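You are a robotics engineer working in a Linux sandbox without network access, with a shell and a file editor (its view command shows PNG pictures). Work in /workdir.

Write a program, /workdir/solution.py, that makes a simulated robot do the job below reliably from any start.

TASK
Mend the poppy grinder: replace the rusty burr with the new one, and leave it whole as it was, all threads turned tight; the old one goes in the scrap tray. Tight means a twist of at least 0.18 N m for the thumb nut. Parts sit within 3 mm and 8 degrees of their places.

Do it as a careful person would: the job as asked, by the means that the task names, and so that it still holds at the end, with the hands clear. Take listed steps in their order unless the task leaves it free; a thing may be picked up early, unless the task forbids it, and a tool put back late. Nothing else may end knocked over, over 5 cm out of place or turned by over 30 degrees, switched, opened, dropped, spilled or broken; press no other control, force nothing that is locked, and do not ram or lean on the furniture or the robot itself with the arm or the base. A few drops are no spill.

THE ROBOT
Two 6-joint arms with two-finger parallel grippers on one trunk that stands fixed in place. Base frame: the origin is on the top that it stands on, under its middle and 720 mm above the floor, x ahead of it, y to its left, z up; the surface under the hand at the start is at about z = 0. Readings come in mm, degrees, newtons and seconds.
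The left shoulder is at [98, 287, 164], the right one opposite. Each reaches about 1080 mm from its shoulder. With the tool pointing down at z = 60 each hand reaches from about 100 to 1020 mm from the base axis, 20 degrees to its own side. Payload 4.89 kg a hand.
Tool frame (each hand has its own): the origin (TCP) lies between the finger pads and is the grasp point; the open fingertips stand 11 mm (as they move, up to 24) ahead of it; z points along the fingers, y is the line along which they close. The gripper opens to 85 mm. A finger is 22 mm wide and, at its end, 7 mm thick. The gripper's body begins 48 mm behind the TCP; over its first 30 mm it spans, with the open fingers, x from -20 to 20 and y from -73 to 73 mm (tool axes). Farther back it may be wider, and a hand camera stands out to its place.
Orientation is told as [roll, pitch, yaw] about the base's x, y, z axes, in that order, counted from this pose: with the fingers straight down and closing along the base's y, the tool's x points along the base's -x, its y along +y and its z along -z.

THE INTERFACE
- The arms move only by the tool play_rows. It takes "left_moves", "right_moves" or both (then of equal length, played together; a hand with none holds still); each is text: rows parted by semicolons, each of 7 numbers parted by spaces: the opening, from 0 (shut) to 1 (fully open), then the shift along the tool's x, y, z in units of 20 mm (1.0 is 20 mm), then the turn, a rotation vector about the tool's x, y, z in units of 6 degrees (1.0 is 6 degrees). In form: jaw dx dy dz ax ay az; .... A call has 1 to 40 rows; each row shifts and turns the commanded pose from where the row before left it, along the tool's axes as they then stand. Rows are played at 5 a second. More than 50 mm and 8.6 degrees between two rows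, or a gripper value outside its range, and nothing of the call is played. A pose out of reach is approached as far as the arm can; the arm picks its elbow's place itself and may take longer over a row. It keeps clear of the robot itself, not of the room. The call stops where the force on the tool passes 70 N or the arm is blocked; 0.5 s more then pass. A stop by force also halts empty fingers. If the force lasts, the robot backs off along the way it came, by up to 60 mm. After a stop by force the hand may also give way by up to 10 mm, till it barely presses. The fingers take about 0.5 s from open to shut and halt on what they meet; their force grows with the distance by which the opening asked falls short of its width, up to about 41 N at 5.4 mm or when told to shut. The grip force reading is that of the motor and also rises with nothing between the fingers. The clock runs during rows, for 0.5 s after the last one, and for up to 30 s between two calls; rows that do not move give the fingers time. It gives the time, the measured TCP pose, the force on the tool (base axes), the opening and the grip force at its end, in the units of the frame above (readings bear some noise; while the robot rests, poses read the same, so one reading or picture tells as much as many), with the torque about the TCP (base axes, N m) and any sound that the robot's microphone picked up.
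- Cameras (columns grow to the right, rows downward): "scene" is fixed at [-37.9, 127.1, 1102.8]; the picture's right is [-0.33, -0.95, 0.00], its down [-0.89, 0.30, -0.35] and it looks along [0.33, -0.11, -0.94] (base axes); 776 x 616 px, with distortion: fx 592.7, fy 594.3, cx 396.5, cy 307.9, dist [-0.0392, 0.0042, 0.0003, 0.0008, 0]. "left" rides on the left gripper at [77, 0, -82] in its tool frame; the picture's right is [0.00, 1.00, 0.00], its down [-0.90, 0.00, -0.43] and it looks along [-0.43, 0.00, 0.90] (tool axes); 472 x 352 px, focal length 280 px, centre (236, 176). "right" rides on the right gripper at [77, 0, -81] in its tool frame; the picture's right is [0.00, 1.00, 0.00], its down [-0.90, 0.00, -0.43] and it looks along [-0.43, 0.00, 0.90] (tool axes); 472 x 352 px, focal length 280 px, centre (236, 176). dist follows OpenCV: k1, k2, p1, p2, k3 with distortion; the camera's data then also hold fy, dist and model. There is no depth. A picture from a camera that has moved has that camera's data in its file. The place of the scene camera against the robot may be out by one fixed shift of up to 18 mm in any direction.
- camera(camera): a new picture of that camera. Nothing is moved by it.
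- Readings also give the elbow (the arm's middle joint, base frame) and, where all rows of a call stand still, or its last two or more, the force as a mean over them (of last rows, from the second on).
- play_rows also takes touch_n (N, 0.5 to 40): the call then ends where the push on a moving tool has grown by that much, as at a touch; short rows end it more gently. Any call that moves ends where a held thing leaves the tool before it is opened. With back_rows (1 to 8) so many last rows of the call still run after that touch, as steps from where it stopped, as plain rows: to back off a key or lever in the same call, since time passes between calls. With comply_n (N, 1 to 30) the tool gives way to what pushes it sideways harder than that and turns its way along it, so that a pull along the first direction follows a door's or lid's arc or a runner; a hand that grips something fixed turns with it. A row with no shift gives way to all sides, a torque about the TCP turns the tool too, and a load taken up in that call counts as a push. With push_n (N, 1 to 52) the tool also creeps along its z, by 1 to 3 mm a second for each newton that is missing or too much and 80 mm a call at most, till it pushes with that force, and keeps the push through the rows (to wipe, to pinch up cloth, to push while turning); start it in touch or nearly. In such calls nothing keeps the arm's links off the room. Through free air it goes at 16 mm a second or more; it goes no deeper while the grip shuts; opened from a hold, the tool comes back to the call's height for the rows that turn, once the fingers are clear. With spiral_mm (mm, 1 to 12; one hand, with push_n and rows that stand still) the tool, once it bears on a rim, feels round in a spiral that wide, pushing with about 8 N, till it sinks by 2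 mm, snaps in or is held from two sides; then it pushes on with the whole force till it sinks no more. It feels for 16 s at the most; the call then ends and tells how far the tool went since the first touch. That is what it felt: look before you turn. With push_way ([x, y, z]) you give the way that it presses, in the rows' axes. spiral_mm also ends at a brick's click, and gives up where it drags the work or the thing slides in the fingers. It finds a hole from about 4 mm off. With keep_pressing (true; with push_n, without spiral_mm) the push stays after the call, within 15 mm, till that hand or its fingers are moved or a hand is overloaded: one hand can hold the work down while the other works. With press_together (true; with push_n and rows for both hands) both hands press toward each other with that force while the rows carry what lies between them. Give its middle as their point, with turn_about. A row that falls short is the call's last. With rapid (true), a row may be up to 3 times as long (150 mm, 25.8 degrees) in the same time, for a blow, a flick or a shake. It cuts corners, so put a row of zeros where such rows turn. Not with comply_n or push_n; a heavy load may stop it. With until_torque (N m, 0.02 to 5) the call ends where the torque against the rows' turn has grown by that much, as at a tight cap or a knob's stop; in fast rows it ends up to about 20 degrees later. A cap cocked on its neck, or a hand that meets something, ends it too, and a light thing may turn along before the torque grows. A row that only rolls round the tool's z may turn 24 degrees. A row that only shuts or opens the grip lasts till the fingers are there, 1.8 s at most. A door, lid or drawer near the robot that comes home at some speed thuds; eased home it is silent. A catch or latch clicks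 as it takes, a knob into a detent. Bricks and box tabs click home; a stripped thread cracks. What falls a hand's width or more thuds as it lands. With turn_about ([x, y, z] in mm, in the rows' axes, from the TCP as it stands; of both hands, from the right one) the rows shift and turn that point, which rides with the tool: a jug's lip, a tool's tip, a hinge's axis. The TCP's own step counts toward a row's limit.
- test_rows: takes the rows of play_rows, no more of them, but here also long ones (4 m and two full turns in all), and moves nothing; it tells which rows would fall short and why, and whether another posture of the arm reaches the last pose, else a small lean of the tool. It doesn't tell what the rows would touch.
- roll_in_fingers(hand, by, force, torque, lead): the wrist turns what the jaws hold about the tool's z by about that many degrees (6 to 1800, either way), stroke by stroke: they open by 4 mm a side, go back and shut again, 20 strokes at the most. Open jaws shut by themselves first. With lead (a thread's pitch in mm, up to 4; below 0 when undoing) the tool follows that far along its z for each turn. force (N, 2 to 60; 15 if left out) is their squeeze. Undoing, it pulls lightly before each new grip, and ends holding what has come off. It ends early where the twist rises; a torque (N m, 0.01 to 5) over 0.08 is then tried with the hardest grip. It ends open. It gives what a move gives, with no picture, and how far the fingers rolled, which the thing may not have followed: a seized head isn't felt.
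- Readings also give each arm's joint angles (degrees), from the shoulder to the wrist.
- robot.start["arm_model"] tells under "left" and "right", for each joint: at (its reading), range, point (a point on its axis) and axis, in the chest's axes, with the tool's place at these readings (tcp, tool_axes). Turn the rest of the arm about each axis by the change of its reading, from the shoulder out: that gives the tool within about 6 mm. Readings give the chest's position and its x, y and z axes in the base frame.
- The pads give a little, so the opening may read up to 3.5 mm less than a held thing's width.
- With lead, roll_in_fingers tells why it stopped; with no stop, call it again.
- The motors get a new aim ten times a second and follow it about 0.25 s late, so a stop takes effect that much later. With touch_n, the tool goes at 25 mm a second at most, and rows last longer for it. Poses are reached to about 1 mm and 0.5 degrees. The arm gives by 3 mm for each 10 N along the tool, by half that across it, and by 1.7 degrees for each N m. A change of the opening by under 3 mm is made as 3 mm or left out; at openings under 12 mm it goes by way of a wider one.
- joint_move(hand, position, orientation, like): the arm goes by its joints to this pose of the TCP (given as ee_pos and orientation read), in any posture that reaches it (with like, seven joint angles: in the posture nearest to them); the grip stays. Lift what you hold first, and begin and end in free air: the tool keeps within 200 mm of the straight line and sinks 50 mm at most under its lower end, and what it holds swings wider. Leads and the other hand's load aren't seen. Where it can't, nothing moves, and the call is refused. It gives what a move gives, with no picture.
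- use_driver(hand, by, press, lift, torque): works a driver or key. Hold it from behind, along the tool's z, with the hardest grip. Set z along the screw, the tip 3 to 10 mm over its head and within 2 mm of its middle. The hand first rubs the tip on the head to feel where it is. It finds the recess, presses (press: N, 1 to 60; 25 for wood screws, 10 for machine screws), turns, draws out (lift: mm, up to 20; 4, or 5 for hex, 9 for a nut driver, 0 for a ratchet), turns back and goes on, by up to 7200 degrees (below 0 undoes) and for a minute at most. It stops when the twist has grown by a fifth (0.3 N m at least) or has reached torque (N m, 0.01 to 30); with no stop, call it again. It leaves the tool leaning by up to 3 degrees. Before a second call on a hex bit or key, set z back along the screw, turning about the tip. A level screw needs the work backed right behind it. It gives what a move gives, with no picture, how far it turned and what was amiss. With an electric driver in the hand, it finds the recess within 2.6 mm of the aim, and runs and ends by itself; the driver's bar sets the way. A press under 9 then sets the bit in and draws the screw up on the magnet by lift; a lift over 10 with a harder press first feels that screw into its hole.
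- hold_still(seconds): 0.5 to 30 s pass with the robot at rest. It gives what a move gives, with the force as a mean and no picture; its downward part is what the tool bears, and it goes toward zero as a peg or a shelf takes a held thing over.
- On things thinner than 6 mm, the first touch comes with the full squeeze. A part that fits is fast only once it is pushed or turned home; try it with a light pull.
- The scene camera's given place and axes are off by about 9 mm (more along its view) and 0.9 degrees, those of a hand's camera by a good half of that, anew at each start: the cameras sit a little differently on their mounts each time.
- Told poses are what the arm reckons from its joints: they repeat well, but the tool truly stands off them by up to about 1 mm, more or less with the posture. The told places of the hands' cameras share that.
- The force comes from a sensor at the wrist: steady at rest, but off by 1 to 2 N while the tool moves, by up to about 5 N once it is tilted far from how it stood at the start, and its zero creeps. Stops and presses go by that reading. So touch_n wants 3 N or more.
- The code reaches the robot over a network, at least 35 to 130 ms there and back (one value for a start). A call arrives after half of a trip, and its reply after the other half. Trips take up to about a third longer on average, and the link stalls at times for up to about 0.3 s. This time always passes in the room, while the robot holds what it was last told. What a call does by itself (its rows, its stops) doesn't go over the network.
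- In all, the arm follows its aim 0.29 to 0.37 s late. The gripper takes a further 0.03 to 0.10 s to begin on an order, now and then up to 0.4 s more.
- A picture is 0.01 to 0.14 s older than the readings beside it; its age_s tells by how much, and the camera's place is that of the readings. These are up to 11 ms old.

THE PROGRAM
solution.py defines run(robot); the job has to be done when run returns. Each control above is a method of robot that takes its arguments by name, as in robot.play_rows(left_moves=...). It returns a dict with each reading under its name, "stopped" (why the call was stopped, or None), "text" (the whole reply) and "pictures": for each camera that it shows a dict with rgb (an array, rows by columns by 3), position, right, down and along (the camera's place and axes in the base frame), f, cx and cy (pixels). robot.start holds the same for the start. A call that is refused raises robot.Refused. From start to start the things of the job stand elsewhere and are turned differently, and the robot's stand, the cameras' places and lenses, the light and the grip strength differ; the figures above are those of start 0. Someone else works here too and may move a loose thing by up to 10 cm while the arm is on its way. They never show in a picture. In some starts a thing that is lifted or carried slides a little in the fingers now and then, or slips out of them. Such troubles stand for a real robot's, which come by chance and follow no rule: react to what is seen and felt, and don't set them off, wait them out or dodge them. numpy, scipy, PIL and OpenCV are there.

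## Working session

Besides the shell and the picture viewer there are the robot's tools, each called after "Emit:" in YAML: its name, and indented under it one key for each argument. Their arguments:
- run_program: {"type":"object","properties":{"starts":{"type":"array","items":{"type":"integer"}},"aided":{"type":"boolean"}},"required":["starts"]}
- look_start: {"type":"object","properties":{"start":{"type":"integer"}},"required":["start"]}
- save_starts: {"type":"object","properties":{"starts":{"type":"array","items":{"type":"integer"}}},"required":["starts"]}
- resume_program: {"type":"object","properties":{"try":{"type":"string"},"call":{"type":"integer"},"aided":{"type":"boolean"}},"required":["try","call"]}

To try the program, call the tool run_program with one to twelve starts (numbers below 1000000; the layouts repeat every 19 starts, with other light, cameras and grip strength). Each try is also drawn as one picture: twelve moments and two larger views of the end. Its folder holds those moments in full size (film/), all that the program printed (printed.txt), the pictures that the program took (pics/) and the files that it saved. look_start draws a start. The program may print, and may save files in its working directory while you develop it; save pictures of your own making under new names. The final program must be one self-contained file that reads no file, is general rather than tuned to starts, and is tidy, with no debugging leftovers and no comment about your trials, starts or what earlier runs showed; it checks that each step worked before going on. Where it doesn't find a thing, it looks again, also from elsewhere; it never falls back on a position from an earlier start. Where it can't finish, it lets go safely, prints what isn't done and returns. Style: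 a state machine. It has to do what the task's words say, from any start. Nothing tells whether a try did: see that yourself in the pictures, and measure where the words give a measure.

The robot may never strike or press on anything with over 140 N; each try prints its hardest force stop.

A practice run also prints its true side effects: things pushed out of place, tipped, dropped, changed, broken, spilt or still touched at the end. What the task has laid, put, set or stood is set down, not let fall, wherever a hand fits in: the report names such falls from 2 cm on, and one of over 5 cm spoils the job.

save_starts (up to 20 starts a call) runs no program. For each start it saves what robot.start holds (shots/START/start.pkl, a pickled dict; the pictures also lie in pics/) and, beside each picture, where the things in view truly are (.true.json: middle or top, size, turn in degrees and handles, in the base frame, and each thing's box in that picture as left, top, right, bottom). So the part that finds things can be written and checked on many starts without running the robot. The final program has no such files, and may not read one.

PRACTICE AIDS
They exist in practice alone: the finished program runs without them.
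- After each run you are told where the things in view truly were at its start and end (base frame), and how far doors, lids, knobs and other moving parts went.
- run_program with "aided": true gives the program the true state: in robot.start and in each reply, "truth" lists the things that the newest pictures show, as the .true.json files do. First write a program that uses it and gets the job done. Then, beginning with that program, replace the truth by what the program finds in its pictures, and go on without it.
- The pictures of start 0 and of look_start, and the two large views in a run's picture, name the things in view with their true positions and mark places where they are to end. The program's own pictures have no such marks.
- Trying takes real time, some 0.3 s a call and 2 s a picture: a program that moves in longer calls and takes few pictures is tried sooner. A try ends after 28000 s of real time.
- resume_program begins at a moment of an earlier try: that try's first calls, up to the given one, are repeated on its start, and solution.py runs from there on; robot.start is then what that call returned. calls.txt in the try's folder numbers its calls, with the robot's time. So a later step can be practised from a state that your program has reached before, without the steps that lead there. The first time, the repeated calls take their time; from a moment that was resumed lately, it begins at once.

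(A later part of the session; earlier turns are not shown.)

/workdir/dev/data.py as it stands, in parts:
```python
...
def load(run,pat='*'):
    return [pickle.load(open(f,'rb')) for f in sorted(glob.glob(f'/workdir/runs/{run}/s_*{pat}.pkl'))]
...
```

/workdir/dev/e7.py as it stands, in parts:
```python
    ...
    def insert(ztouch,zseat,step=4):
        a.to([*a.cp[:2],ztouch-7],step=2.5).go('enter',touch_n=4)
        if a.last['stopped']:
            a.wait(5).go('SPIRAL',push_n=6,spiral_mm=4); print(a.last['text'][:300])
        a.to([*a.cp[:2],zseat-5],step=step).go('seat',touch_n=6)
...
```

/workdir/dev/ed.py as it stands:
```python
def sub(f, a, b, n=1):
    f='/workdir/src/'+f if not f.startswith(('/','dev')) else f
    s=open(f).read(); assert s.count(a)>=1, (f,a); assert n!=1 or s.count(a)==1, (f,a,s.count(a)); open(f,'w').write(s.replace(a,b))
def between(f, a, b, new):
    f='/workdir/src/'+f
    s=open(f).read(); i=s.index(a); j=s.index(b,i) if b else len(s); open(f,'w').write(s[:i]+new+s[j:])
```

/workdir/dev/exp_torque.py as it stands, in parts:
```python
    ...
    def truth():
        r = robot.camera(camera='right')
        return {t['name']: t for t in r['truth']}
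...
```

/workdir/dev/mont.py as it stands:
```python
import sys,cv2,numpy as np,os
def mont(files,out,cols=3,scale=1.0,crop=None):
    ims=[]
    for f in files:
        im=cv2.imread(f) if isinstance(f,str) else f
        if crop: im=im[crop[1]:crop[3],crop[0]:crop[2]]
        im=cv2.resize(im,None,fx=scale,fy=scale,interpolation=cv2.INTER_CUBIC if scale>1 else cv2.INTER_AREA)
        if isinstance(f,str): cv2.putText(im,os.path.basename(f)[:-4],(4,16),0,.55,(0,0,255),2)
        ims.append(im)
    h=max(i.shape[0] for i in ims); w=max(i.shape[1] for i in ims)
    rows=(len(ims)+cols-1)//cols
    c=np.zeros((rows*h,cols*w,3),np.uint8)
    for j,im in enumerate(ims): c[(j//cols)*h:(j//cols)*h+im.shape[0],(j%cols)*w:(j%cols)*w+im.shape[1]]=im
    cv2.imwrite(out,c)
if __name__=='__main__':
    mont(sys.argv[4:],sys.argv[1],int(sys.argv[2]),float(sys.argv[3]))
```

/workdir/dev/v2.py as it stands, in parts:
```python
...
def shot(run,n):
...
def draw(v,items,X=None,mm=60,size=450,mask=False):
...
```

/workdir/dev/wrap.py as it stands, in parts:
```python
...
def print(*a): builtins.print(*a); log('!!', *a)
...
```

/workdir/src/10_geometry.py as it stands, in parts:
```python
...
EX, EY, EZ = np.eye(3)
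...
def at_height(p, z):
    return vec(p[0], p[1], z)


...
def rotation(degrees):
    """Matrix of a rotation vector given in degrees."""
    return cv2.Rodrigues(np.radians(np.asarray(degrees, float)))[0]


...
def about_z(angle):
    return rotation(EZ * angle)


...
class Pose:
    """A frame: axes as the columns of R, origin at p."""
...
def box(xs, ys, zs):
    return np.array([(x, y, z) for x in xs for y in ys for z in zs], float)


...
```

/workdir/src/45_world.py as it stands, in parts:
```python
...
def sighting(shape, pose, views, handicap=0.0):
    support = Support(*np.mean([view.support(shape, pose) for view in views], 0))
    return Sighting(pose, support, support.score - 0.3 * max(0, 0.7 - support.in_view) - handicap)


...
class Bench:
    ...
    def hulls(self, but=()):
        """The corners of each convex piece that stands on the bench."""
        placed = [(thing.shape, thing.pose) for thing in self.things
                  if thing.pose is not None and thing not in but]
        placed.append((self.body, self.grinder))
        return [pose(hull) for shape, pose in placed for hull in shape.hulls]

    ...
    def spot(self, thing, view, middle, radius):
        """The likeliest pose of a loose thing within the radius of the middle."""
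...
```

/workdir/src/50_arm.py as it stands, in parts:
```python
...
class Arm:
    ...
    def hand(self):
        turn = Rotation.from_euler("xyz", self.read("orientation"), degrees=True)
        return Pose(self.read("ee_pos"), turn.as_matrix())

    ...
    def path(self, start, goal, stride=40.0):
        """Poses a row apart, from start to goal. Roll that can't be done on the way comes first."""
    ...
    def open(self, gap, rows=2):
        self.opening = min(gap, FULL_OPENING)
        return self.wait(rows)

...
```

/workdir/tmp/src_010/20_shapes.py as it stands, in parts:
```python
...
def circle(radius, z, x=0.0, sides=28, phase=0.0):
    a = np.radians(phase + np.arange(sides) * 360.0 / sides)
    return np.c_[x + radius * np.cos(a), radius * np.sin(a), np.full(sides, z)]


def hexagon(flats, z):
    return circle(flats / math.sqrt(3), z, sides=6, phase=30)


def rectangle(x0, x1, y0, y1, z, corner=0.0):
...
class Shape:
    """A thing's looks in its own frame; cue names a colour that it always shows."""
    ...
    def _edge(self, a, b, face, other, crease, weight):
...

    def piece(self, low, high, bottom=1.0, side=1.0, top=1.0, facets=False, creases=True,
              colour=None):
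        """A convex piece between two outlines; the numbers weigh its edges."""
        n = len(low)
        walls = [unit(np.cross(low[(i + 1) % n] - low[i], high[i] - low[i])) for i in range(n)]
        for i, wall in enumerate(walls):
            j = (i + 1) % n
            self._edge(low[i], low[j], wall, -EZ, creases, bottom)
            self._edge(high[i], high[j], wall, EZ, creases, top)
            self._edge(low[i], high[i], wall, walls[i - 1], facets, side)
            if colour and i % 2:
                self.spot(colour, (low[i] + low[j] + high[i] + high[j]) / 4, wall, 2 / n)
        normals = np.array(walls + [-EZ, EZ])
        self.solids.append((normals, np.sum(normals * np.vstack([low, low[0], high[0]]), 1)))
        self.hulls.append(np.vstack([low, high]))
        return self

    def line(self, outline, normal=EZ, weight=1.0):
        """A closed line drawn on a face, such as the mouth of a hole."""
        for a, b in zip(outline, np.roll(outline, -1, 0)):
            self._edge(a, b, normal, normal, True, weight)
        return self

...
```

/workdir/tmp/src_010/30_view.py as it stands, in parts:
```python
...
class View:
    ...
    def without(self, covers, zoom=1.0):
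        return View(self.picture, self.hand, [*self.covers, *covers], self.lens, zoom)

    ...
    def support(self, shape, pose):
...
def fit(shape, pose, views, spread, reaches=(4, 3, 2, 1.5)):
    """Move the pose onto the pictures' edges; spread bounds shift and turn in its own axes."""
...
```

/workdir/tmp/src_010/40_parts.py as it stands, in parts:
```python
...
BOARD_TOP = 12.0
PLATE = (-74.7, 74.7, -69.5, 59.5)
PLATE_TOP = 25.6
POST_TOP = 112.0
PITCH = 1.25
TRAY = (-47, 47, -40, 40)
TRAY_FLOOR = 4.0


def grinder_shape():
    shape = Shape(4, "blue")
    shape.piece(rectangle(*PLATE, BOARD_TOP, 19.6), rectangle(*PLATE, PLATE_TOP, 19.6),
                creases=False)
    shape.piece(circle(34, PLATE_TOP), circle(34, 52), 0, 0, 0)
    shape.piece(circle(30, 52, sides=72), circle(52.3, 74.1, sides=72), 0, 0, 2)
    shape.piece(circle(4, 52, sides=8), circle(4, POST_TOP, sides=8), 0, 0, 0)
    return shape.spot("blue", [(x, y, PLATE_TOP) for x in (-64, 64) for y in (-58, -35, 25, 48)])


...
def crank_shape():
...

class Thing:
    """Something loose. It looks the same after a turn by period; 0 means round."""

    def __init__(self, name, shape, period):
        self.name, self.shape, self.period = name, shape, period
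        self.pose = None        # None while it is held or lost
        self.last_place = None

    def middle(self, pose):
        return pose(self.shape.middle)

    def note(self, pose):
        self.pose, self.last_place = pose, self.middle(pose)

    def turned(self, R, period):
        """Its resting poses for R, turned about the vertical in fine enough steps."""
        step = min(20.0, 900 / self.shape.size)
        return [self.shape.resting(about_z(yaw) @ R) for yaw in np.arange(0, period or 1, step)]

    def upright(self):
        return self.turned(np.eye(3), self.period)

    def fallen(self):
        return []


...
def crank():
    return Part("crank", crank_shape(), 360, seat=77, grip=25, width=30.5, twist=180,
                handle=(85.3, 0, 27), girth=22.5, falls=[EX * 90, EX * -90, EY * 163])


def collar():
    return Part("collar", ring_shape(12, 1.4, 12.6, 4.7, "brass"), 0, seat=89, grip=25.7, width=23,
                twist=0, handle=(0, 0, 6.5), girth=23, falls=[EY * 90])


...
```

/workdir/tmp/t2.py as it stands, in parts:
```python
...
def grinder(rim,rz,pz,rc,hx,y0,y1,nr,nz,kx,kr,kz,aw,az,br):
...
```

View /workdir/tmp/a.png

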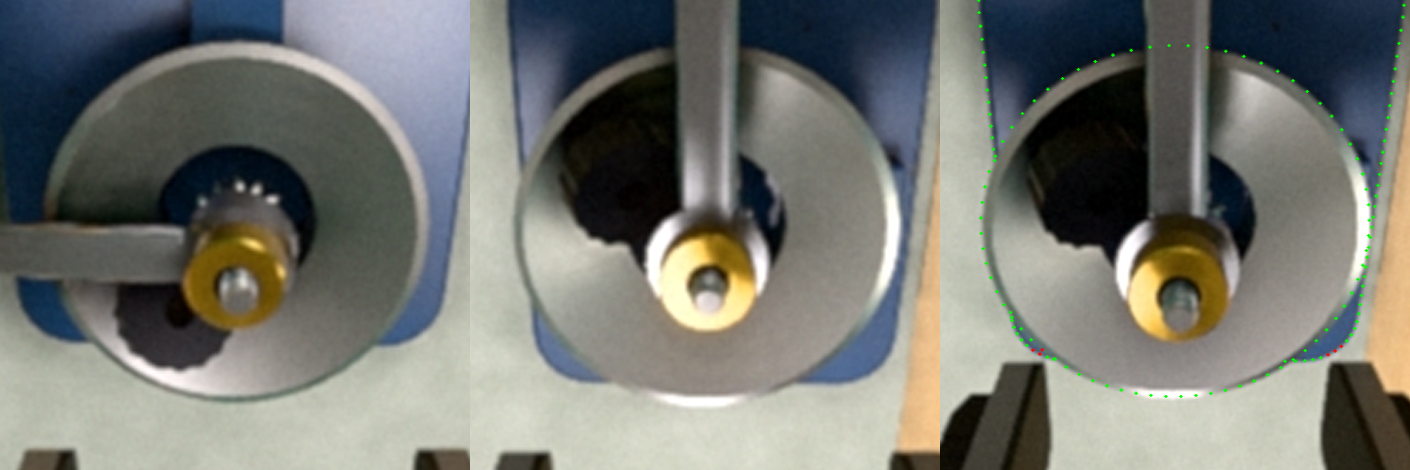

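```bash
cd /workdir && cat > tmp/w3.py <<'EOF'
import sys; sys.path.insert(0,'dev')
from v2 import *
vs=[]
for run,ns in (('012_start106',(25,26,27,28)),):
    for n in ns:
        b,v=shot(run,n); vs.append(v); print(v.hand.p,v.hand.yaw)
res=[]
for r in np.arange(19,32,0.5):
    for z in np.arange(46,70,1.0):
        sh=Shape(2).line(circle(r,z,sides=40))
        res.append((np.mean([v.support(sh,b.grinder).edges for v in vs]),r,z))
res.sort(reverse=True); print(res[:12])
sh=Shape(3).line(circle(res[0][1],res[0][2],sides=40))
ims=[draw(v,[(sh,b.grinder)] if k%2 else [],at_height(b.grinder.p,65),60,400) for k,v in enumerate(vs)]
# a low view from the side
b2,v2=shot('012_start107',40)
ims2=[draw(shot('012_start107',n)[1],[],at_height(b2.grinder.p,55),70,400) for n in (38,39,42,44)]
cv2.imwrite('tmp/a.png',np.vstack([np.hstack(ims),np.hstack(ims2)]))
EOF
python3 tmp/w3.py
```

```text
[285.4 154.  200.4] 3.299825466853277
[285.3 154.  200.3] 93.29965093344073
[285.5 154.1 160.1] 93.29982546685328
[285.3 154.  159.8] 13.099650933440723
[(np.float64(0.8102234512218894), np.float64(23.5), np.float64(61.0)), (np.float64(0.8048980003171191), np.float64(23.5), np.float64(62.0)), (np.float64(0.7630509980918797), np.float64(23.0), np.float64(62.0)), (np.float64(0.7424666453261), np.float64(23.0), np.float64(61.0)), (np.float64(0.7381606561792443), np.float64(23.5), np.float64(60.0)), (np.float64(0.7275541826953674), np.float64(23.5), np.float64(63.0)), (np.float64(0.7140366452060929), np.float64(23.0), np.float64(63.0)), (np.float64(0.6668675627169021), np.float64(23.0), np.float64(60.0)), (np.float64(0.630195628124163), np.float64(24.0), np.float64(61.0)), (np.float64(0.6247026979523773), np.float64(24.0), np.float64(60.0)), (np.float64(0.6208212601725492), np.float64(23.5), np.float64(59.0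)), (np.float64(0.6142552004839643), np.float64(23.5), np.float64(64.0))]
```

View /workdir/tmp/a.png

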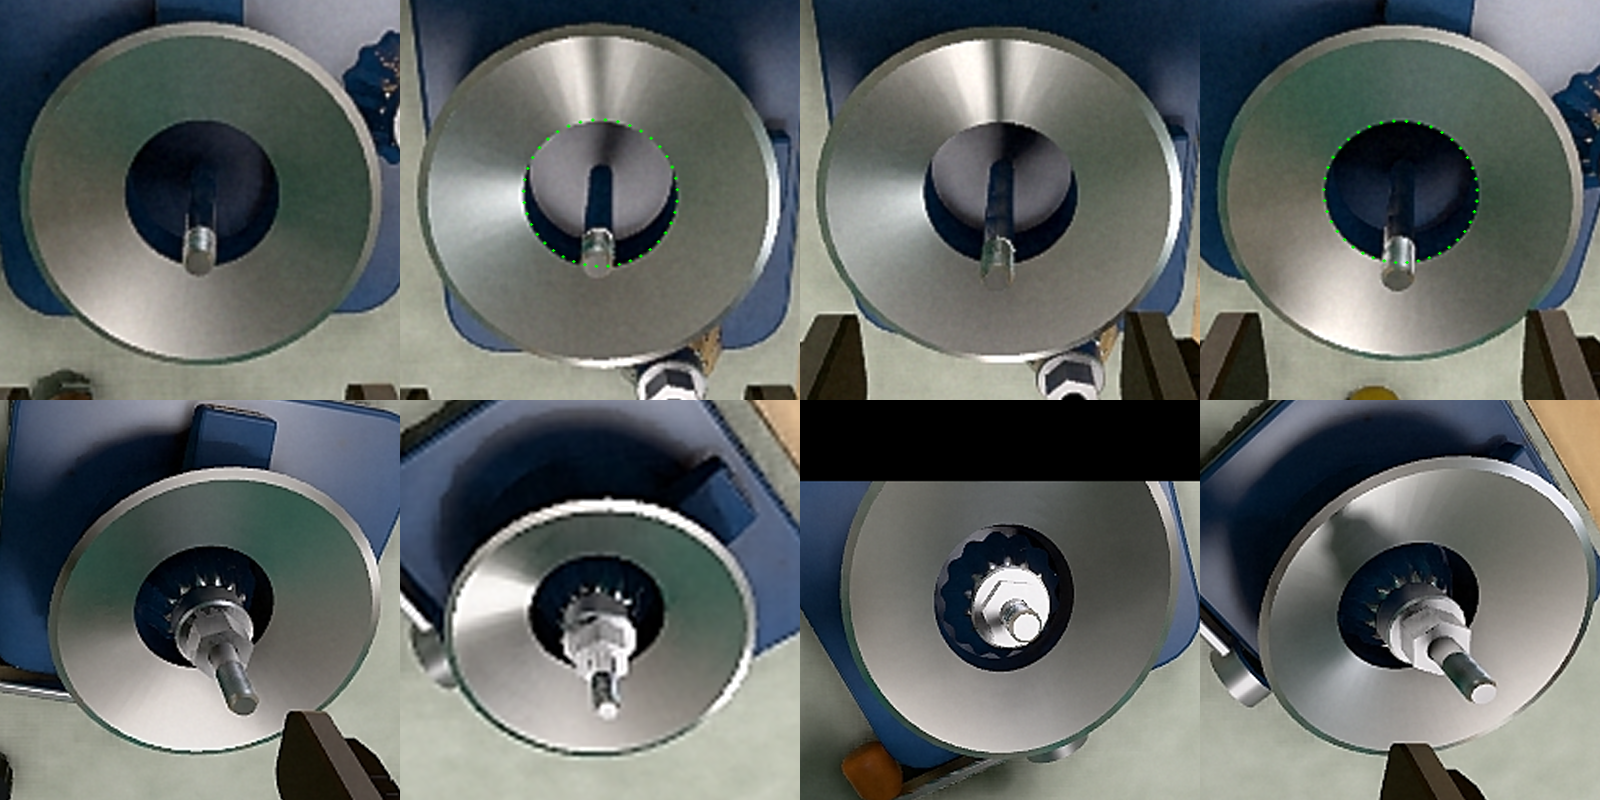

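```bash
cd /workdir && ls runs/012_start109 runs/012_start109/film | head -30 | tr '\n' ' '; python3 - <<'EOF'
import cv2,glob,numpy as np
fs=sorted(glob.glob('/workdir/shots/*/pics/*scene.png'))
print(len(fs))
ims=[cv2.resize(cv2.imread(f),None,fx=0.62,fy=0.62,interpolation=cv2.INTER_AREA) for f in fs[:18:3]]
cv2.imwrite('/workdir/tmp/a.png',np.vstack([np.hstack(ims[:3]),np.hstack(ims[3:6])]))
EOF
```

```text
runs/012_start109: calls.txt film film.png log.txt pics printed.txt solution.py v_001.pkl v_002.pkl v_003.pkl v_004.pkl v_005.pkl v_006.pkl v_007.pkl v_008.pkl v_009.pkl v_010.pkl v_011.pkl v_012.pkl v_013.pkl v_014.pkl v_015.pkl v_016.pkl v_017.pkl v_018.pkl v_019.pkl v_020.pkl v_021.pkl v_022.pkl 19
```

View /workdir/tmp/a.png

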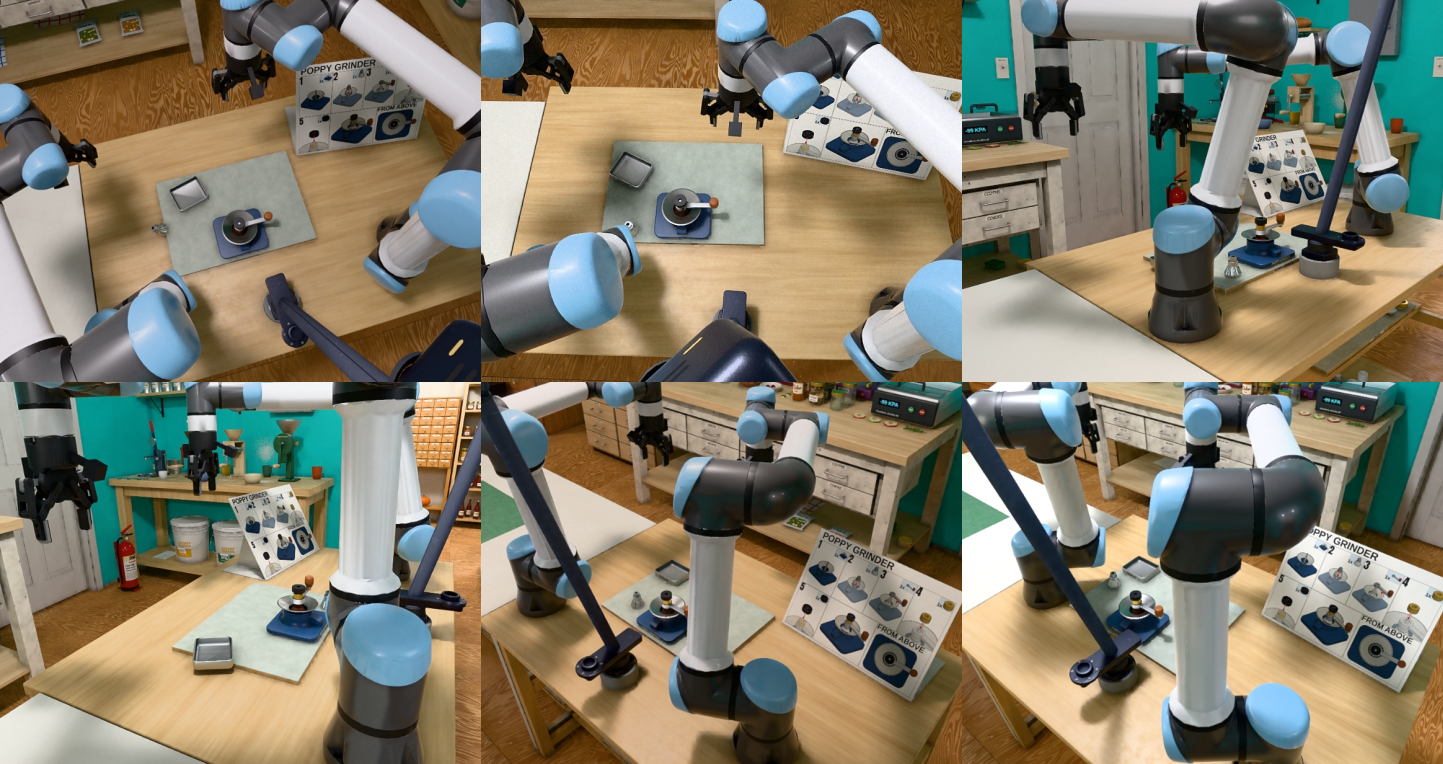

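```bash
cd /workdir && python3 - <<'EOF'
import json,glob,numpy as np
for s in range(19):
    T={}
    for f in glob.glob(f'/workdir/shots/{s}/**/*.true.json',recursive=True):
        d=json.load(open(f)); 
        for t in (d if isinstance(d,list) else d.get('things',[])): T[t['name']]=t
    if s==0: print({k:{a:b for a,b in v.items() if a!='box'} for k,v in T.items() if k not in('thumb nut','thrust collar','rusty burr','new burr')})
    n=T.get('thumb nut'); L=[v for k,v in T.items() if 'leaf' in k or 'sheet' in k or 'card' in k]
    g=[v for k,v in T.items() if k=='poppy grinder' or 'body' in k]
    if n and L and g:
        yaw=np.radians(g[0]['yaw']); d=np.subtract(L[0].get('centre',L[0].get('top')),n['centre'])[:2]
        print(s,np.round([d@[np.cos(yaw),np.sin(yaw)],d@[-np.sin(yaw),np.cos(yaw)]]),L[0]['size'],L[0]['yaw']-g[0]['yaw'],end=' | ')
EOF
```

```text
{'poppy grinder crank': {'name': 'poppy grinder crank', 'centre': [237.0, -1.0, 96.0], 'size': [110.0, 31.0, 38.0], 'yaw': -94.0, 'tilt': 0, 'foot_top_z': [77.0, 115.0]}, 'scrap tray': {'name': 'scrap tray', 'centre': [406.0, 154.0, 23.0], 'size': [100.0, 85.0, 22.0], 'yaw': 101.0, 'tilt': 0, 'foot_top_z': [12.0, 34.0]}, 'poppy grinder board': {'name': 'poppy grinder board', 'centre': [314.0, 35.0, 6.0], 'size': [440.0, 310.0, 12.0], 'yaw': -94.0, 'tilt': 0, 'foot_top_z': [0.0, 12.0]}, 'poppy grinder': {'name': 'poppy grinder', 'centre': [235.0, 41.0, 62.0], 'size': [150.0, 130.0, 100.0], 'yaw': -94.0, 'tilt': 0, 'foot_top_z': [12.0, 112.0]}}
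1 [520. 257.] [420.0, 193.0, 265.0] -6.0 | 7 [492. 278.] [420.0, 193.0, 265.0] -9.0 | 9 [495. 299.] [420.0, 193.0, 265.0] 1.0 | 
```

```bash
cd /workdir && cat > tmp/w4.py <<'EOF'
import sys; sys.path.insert(0,'dev')
from v2 import *
def mk(p):
    shape = Shape(2.5, "red").piece(circle(p['hr'], 0), circle(p['hr'], 12))
    for z, normal in ((12, EZ), (0, -EZ)):
        shape.line(hexagon(16.6, z), normal).spot("steel", circle(12.5, z, sides=8), normal, 0.3)
    shape.piece(*(rectangle(12, p['end'], -p['w'], p['w'], z, 4) for z in (p['z0'], p['z1'])), 0.6, 0, 0.6, creases=False)
    rings = [circle(radius, z, p['kx'], 16) for radius, z in ((p['r0'], p['k0']), (p['kr'], p['k1']), (p['kr'], p['k2']), (p['r3'], 38))]
    shape.piece(rings[0], rings[1], top=0, creases=False)
    shape.piece(rings[1], rings[2], 0, 1, 0, creases=False, colour="red")
    shape.piece(rings[2], rings[3], bottom=0, creases=False)
    shape.hulls.append(circle(5, 0, 85.3, 8))
    return shape.spot("red", circle(5, 38, 85.3, 4))
sets=[]
hop=lambda b:[b.grinder(b.body.hulls[2])]
for run,ns,R in (('012_start107',(40,41,45),about_z(-93)@rotation(EX*90)),('012_start109',(35,36),about_z(-160)@rotation(EX*90)),('012_start109',(40,41),about_z(-3.5)),('012_start103',(30,31,33),about_z(179))):
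    vs=[]
    for n in ns:
        b,v=shot(run,n); t=v.truth['poppy grinder crank']; vs.append(v.without(hop(b)))
    sets.append((vs,R,np.array(t['centre'])))
p=dict(hr=15.2,end=93,w=7,z0=4.5,z1=9.8,kx=85.3,r0=8,k0=11,kr=11.4,k1=16,k2=35,r3=8.5)
def ev(sh,show=False):
    tot=[];ims=[]
    for vs,R,c in sets:
        po=fit(sh,Pose(c-R@sh.middle,R),vs,[2]*6)
        tot.append(np.mean([v.support(sh,po).edges for v in vs]))
        if show: print(np.round(po(sh.middle)-c,1),round(po.tilt,1),round(tot[-1],3)); ims+=[draw(v,[(sh,po)],c,70,400) for v in vs[:2]]
    if show: cv2.imwrite('tmp/a.png',np.vstack([np.hstack(ims[:4]),np.hstack(ims[4:])]))
    return np.mean(tot)
ev(crank_shape(),True)
best=ev(mk(p))
for step in (1,0.5,0.5):
    for k in p:
        for d in (step,-step):
            q=dict(p); q[k]+=d; s=ev(mk(q))
            if s>best+1e-3: best,p=s,q; break
print(p,best); ev(mk(p),True)
EOF
time python3 tmp/w4.py
```

```text
[0.1 1.5 0. ] 88.4 0.604
[ 1.6 -0.1  0.1] 90.3 0.632
[-1.1 -0.1  0.9] 2.2 0.702
[ 0.7 -0.1  0.2] 1.1 0.567
{'hr': 15.2, 'end': 92, 'w': 6, 'z0': 5.5, 'z1': 10.8, 'kx': 85.3, 'r0': 7.5, 'k0': 10, 'kr': 11.4, 'k1': 17, 'k2': 34.5, 'r3': 9.5} 0.7345822347481739
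[0.2 1.4 0.1] 89.7 0.743
[ 1.7 -0.3 -0.3] 90.0 0.775
[-1.1 -0.3  0.2] 1.1 0.784
[ 0.1 -0.6  0.9] 1.3 0.636
real	0m6.649s
user	0m6.015s
sys	0m0.133s
```

View /workdir/tmp/a.png

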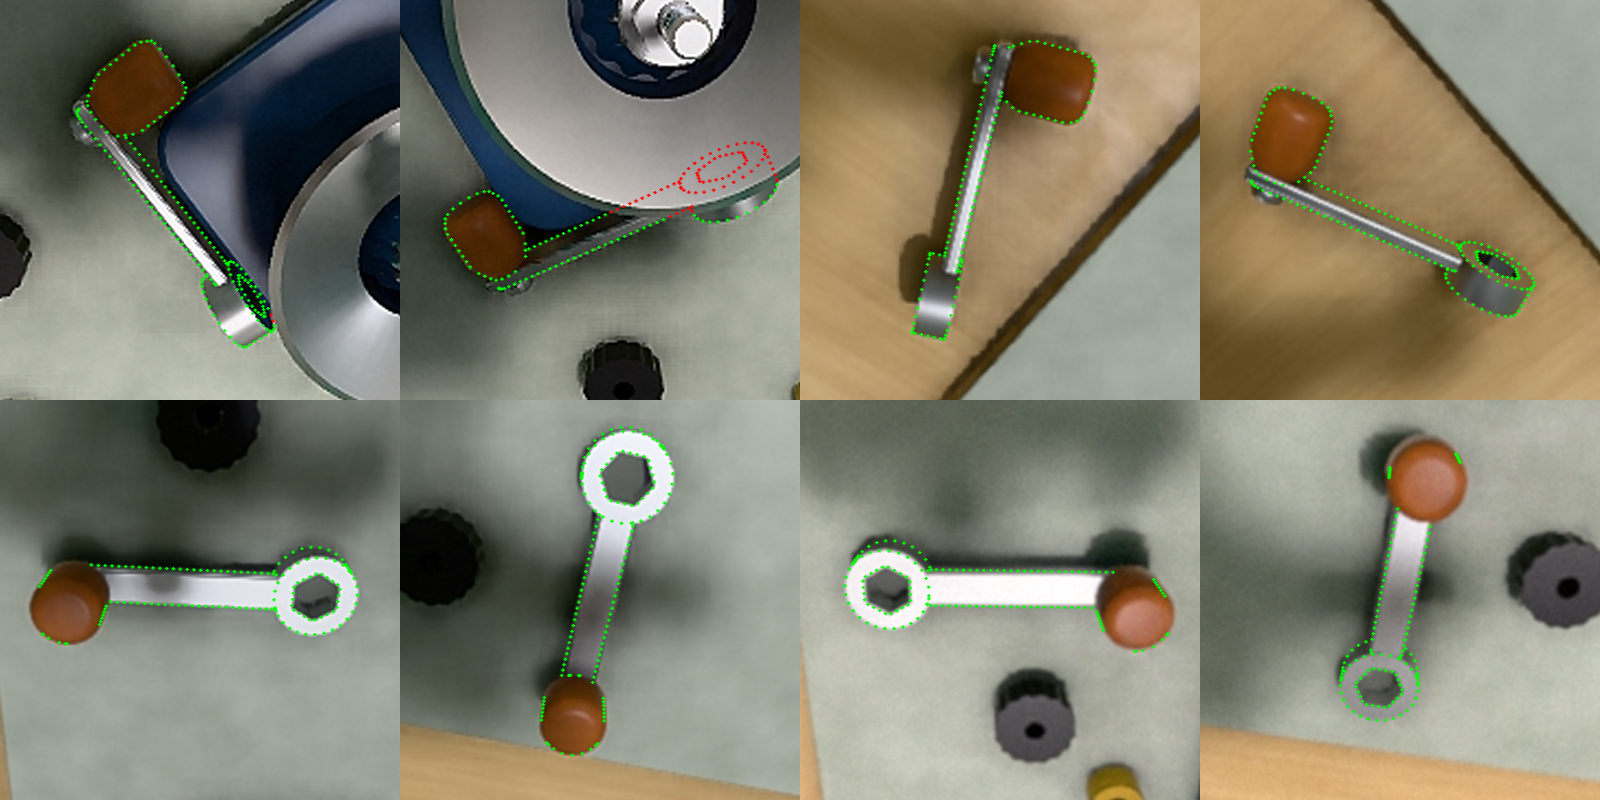

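```bash
cd /workdir && rm -rf tmp/src_012 && cp -r src tmp/src_012 && python3 - <<'EOF'
import sys; sys.path.insert(0,'dev')
from ed import *
between('20_shapes.py','    def piece(self, low','    def line(','''    def piece(self, *outlines, weights=(1, 1, 1), facets=False, creases=True, colour=None):
        """A convex piece through outlines, from below. weights: of its bottom, sides and top."""
        bottom, side, top = weights
        rings = np.array(outlines)
        ahead = np.roll(rings, -1, 1)
        walls = np.cross((ahead - rings)[:-1], np.diff(rings, axis=0))
        walls /= np.linalg.norm(walls, axis=2, keepdims=True)
        n = rings.shape[1]
        faces = [[-EZ] * n, *walls, [EZ] * n]
        for k, weight in enumerate([bottom, *[side] * (len(walls) - 1), top]):
            for i in range(n):
                self._edge(rings[k, i], ahead[k, i], faces[k][i], faces[k + 1][i],
                           creases and k in (0, len(walls)), weight)
        for k, i in np.ndindex(walls.shape[:2]):
            self._edge(rings[k, i], rings[k + 1, i], walls[k, i], walls[k, i - 1], facets, side)
        if colour:
            k = np.argmax(np.diff(rings[:, 0, 2]))
            for i in range(1, n, 2):
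                self.spot(colour, (rings + ahead)[k:k + 2, i].mean(0) / 2, walls[k, i], 2 / n)
        normals = np.vstack([*walls, -EZ, EZ])
        self.solids.append((normals, np.sum(normals * np.vstack([*rings[:-1], *rings[[0, -1], 0]]), 1)))
        self.hulls.append(np.vstack(rings))
        return self

''')
between('40_parts.py','def grinder_shape','class Thing','''def lathed(*profile, x=0.0, sides=28):
    """The outlines of a round piece, from pairs of radius and height."""
    return [circle(radius, z, x, sides) for radius, z in profile]


def grinder_shape():
    """Its pieces are the plate, the housing, the spout, the hopper and the post."""
    shape = Shape(4, "blue")
    shape.piece(*(rectangle(*PLATE, z, 19.6) for z in (BOARD_TOP, PLATE_TOP)), creases=False)
    shape.piece(*lathed((34, PLATE_TOP), (34, 60)), weights=UNSEEN)
    shape.piece(*(rectangle(-14, 14, 30, 62, z) for z in (PLATE_TOP, 45)), weights=UNSEEN)
    shape.piece(*lathed((30, 60), (HOPPER, 74.1), sides=72), weights=(0, 0, 2))
    shape.piece(*lathed((4, 52), (4, POST_TOP), sides=8), weights=UNSEEN)
    return shape.spot("blue", [(x, y, PLATE_TOP) for x in (-64, 64) for y in (-58, -35, 25, 48)])


def whole_grinder_shape():
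    shape = grinder_shape()
    shape.piece(*lathed((15.2, 77), (15.2, 89)), weights=UNSEEN)
    shape.piece(*lathed((16, 106), (16, 118)), weights=(0, 1, 3), creases=False)
    shape.line(circle(4.5, 118, sides=12), weight=2)
    shape.piece(*(rectangle(0, 90, -7, 7, z) for z in (80, 87)), weights=UNSEEN)
    shape.piece(*lathed((11.4, 94), (11.4, 113), x=KNOB), weights=UNSEEN)
    return shape.spot("red", circle(4, 114, KNOB, 3), weight=0.5)


def tray_shape():
    shape = Shape(4, "steel")
    shape.piece(*(rectangle(-49.5, 49.5, -42, 42, z, 11) for z in (0, 21)), weights=(0, 0, 1))
    shape.line(rectangle(-47.5, 47.5, -40, 40, 21, 9))
    walls = [box((-50, 50), (38, 42), (0, 22)), box((46, 50), (-42, 42), (0, 22))]
    shape.hulls = [wall * [side, side, 1] for wall in walls for side in (-1, 1)]
    return shape.spot("steel", rectangle(-25, 25, -18, 18, 21, 12)[::2])


def ring_shape(radius, low, high, bore, colour):
    shape = Shape(2, colour).piece(*lathed((radius, low), (radius, high)), colour=colour)
    for z, normal in ((high, EZ), (low, -EZ)):
        shape.line(circle(bore, z, sides=14), normal)
        shape.spot(colour, circle((radius + bore) / 2, z, sides=10), normal)
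    return shape


def collar_shape():
    shape = ring_shape(12, 1.4, 12.6, 4.7, "brass")
    shape.hulls.append(circle(11, 0))
    return shape


def nut_shape():
    shape = ring_shape(16, 3.9, 16.2, 4.4, "black")
    shape.piece(*lathed((8.3, 0), (8.3, 3.9)), weights=(0.5, 0, 0))
    return shape.line(circle(4.4, 0, sides=14), -EZ)


def crank_shape():
    shape = Shape(2.5, "red").piece(*lathed((15.2, 0), (15.2, 12)))
    for z, normal in ((12, EZ), (0, -EZ)):
        shape.line(hexagon(16.6, z), normal).spot("steel", circle(12.5, z, sides=8), normal, 0.3)
    shape.piece(*(rectangle(12, 92, -6.3, 6.3, z, 4) for z in (5.5, 10.8)), weights=(0.6, 0, 0.6),
                creases=False)
    shape.piece(*lathed((7.5, 10.8), (11.4, 17), (11.4, 34.5), (9.2, 38), x=KNOB, sides=16),
                creases=False, colour="red")
    shape.hulls.append(circle(5, 0, KNOB, 8))
    return shape.spot("red", circle(5, 38, KNOB, 4))


def burr_shape(colour):
    shape = Shape(2, colour)
    shape.piece(*lathed((20.3, 0), (21.8, 3.5), (13.8, 25.5)), weights=(0.7, 1, 0), colour=colour)
    shape.piece(*lathed((11.8, 25.5), (11.8, 38.3)), weights=(0.5, 1, 1), colour=colour)
    shape.piece(hexagon(16.1, 38.3), hexagon(16.1, 49.1), weights=(0.5, 1, 1), facets=True)
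    for z, normal in ((49.1, EZ), (0, -EZ)):
        shape.line(circle(4.1, z, sides=14), normal, 2).spot("hole", circle(1, z, sides=3), normal)
    return shape.spot(colour or "steel", circle(6.5, 49.1, sides=6), weight=0.5)


def mounted_burr_shape(colour):
    """What shows of a burr that sits on the post, down in the hopper."""
    shape = Shape(1.5).piece(*lathed((11.8, 25.5), (11.8, 38.3)), weights=(0, 1, 1))
    shape.piece(hexagon(16.1, 38.3), hexagon(16.1, 49.1), weights=(0.7, 1, 1), facets=True)
    shape.piece(*lathed((4.2, 49.1), (4.2, 73), sides=12), weights=(1, 0, 0))
    return shape.spot(colour or "steel", circle(6.5, 49.1, sides=8))


''')
sub('40_parts.py','POST_TOP = 112.0\n','HOPPER = 52.3           # its radius\nPOST_TOP = 112.0\nKNOB = 85.3             # how far out the crank\'s knob is\n')
sub('40_parts.py','TRAY_FLOOR = 4.0\n','TRAY_FLOOR = 4.0\nUNSEEN = (0, 0, 0)      # the weights of a piece that only hides others and stands in the way\n')
sub('40_parts.py','handle=(85.3, 0, 27)','handle=(KNOB, 0, 27)')
sub('40_parts.py','ring_shape(12, 1.4, 12.6, 4.7, "brass"), 0, seat=89','collar_shape(), 0, seat=89')
EOF
cat > tmp/w5.py <<'EOF'
import sys; sys.path.insert(0,'dev')
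from v2 import *
def mk(p,colour=None):
    shape = Shape(2, colour)
    shape.piece(*lathed((p['r0'], 0), (p['r1'], p['z1']), (p['r2'], p['z2'])), weights=(0.7, 1, 0), colour=colour)
    shape.piece(*lathed((p['rc'], p['z2']), (p['rc'], p['z3'])), weights=(0.5, 1, 1), colour=colour)
    shape.piece(hexagon(16.1, p['z3']), hexagon(16.1, 49.1), weights=(0.5, 1, 1), facets=True)
    for z, normal in ((49.1, EZ), (0, -EZ)):
        shape.line(circle(p['rh'], z, sides=14), normal, 2).spot("hole", circle(1, z, sides=3), normal)
    return shape.spot(colour or "steel", circle(6.5, 49.1, sides=6), weight=0.5)
p=dict(r0=20.3,r1=21.8,z1=3.5,r2=13.8,z2=25.5,rc=11.8,z3=38.3,rh=4.1)
sets=[]
for run,ns,name in (('012_start104',(19,20,24),'rusty burr'),('012_start106',(36,38,40),'new burr'),('012_start105',(22,23),'rusty burr'),('012_start106',(31,32),'new burr')):
    vs=[shot(run,n)[1] for n in ns]; t=vs[0].truth[name]; sh=mk(p); best=None
    for way in range(0,360,10) if t['tilt'] else [0]:
      for roll in (0,20,40):
        R=about_z(way)@rotation(EY*t['tilt'])@about_z(roll)
        s=sighting(sh,fit(sh,Pose(t['centre']-R@sh.middle,R),vs,[2,2,2,2,2,8]),vs)
        if best is None or s.support.edges>best.support.edges: best=s
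    sets.append((vs,best.pose,np.array(t['centre'])))
def ev(sh,show=False):
    tot=[];ims=[]
    for vs,po,c in sets:
        po=fit(sh,po,vs,[1,1,1,1,1,4],(2,1.5))
        tot.append(np.mean([v.support(sh,po).edges for v in vs]))
        if show: print(np.round(po(sh.middle)-c,1),round(po.tilt,1),round(tot[-1],3)); ims+=[draw(v,[(sh,po)],c,42,400) for v in vs[:2]]
    if show: cv2.imwrite('tmp/a.png',np.vstack([np.hstack(ims[:4]),np.hstack(ims[4:])]))
    return np.mean(tot)
best=ev(mk(p),True)
for step in (0.6,0.3,0.3):
    for k in p:
        for d in (step,-step):
            q=dict(p); q[k]+=d*(2 if k=='z1' else 1); s=ev(mk(q))
            if s>best+1e-3: best,p=s,q; break
print(p,best); ev(mk(p),True)
EOF
time python3 tmp/w5.py
```

```text
[-0.1 -0.4  0.4] 105.8 0.648
[-0.7 -0.2  1. ] 106.6 0.602
[ 0.3 -0.1  0.1] 105.2 0.616
[-0.1 -0.2 -0.5] 0.2 0.636
{'r0': 20.6, 'r1': 22.1, 'z1': 4.7, 'r2': 13.500000000000002, 'z2': 25.5, 'rc': 11.8, 'z3': 37.699999999999996, 'rh': 4.699999999999999} 0.6689696232999383
[-0.1 -0.4  0.2] 105.5 0.706
[-0.7 -0.3  1.2] 105.9 0.681
[ 0.3 -0.2  0. ] 104.5 0.671
[-0.2 -0.3 -0.7] 0.4 0.617
real	0m8.115s
user	0m7.405s
sys	0m0.125s
```

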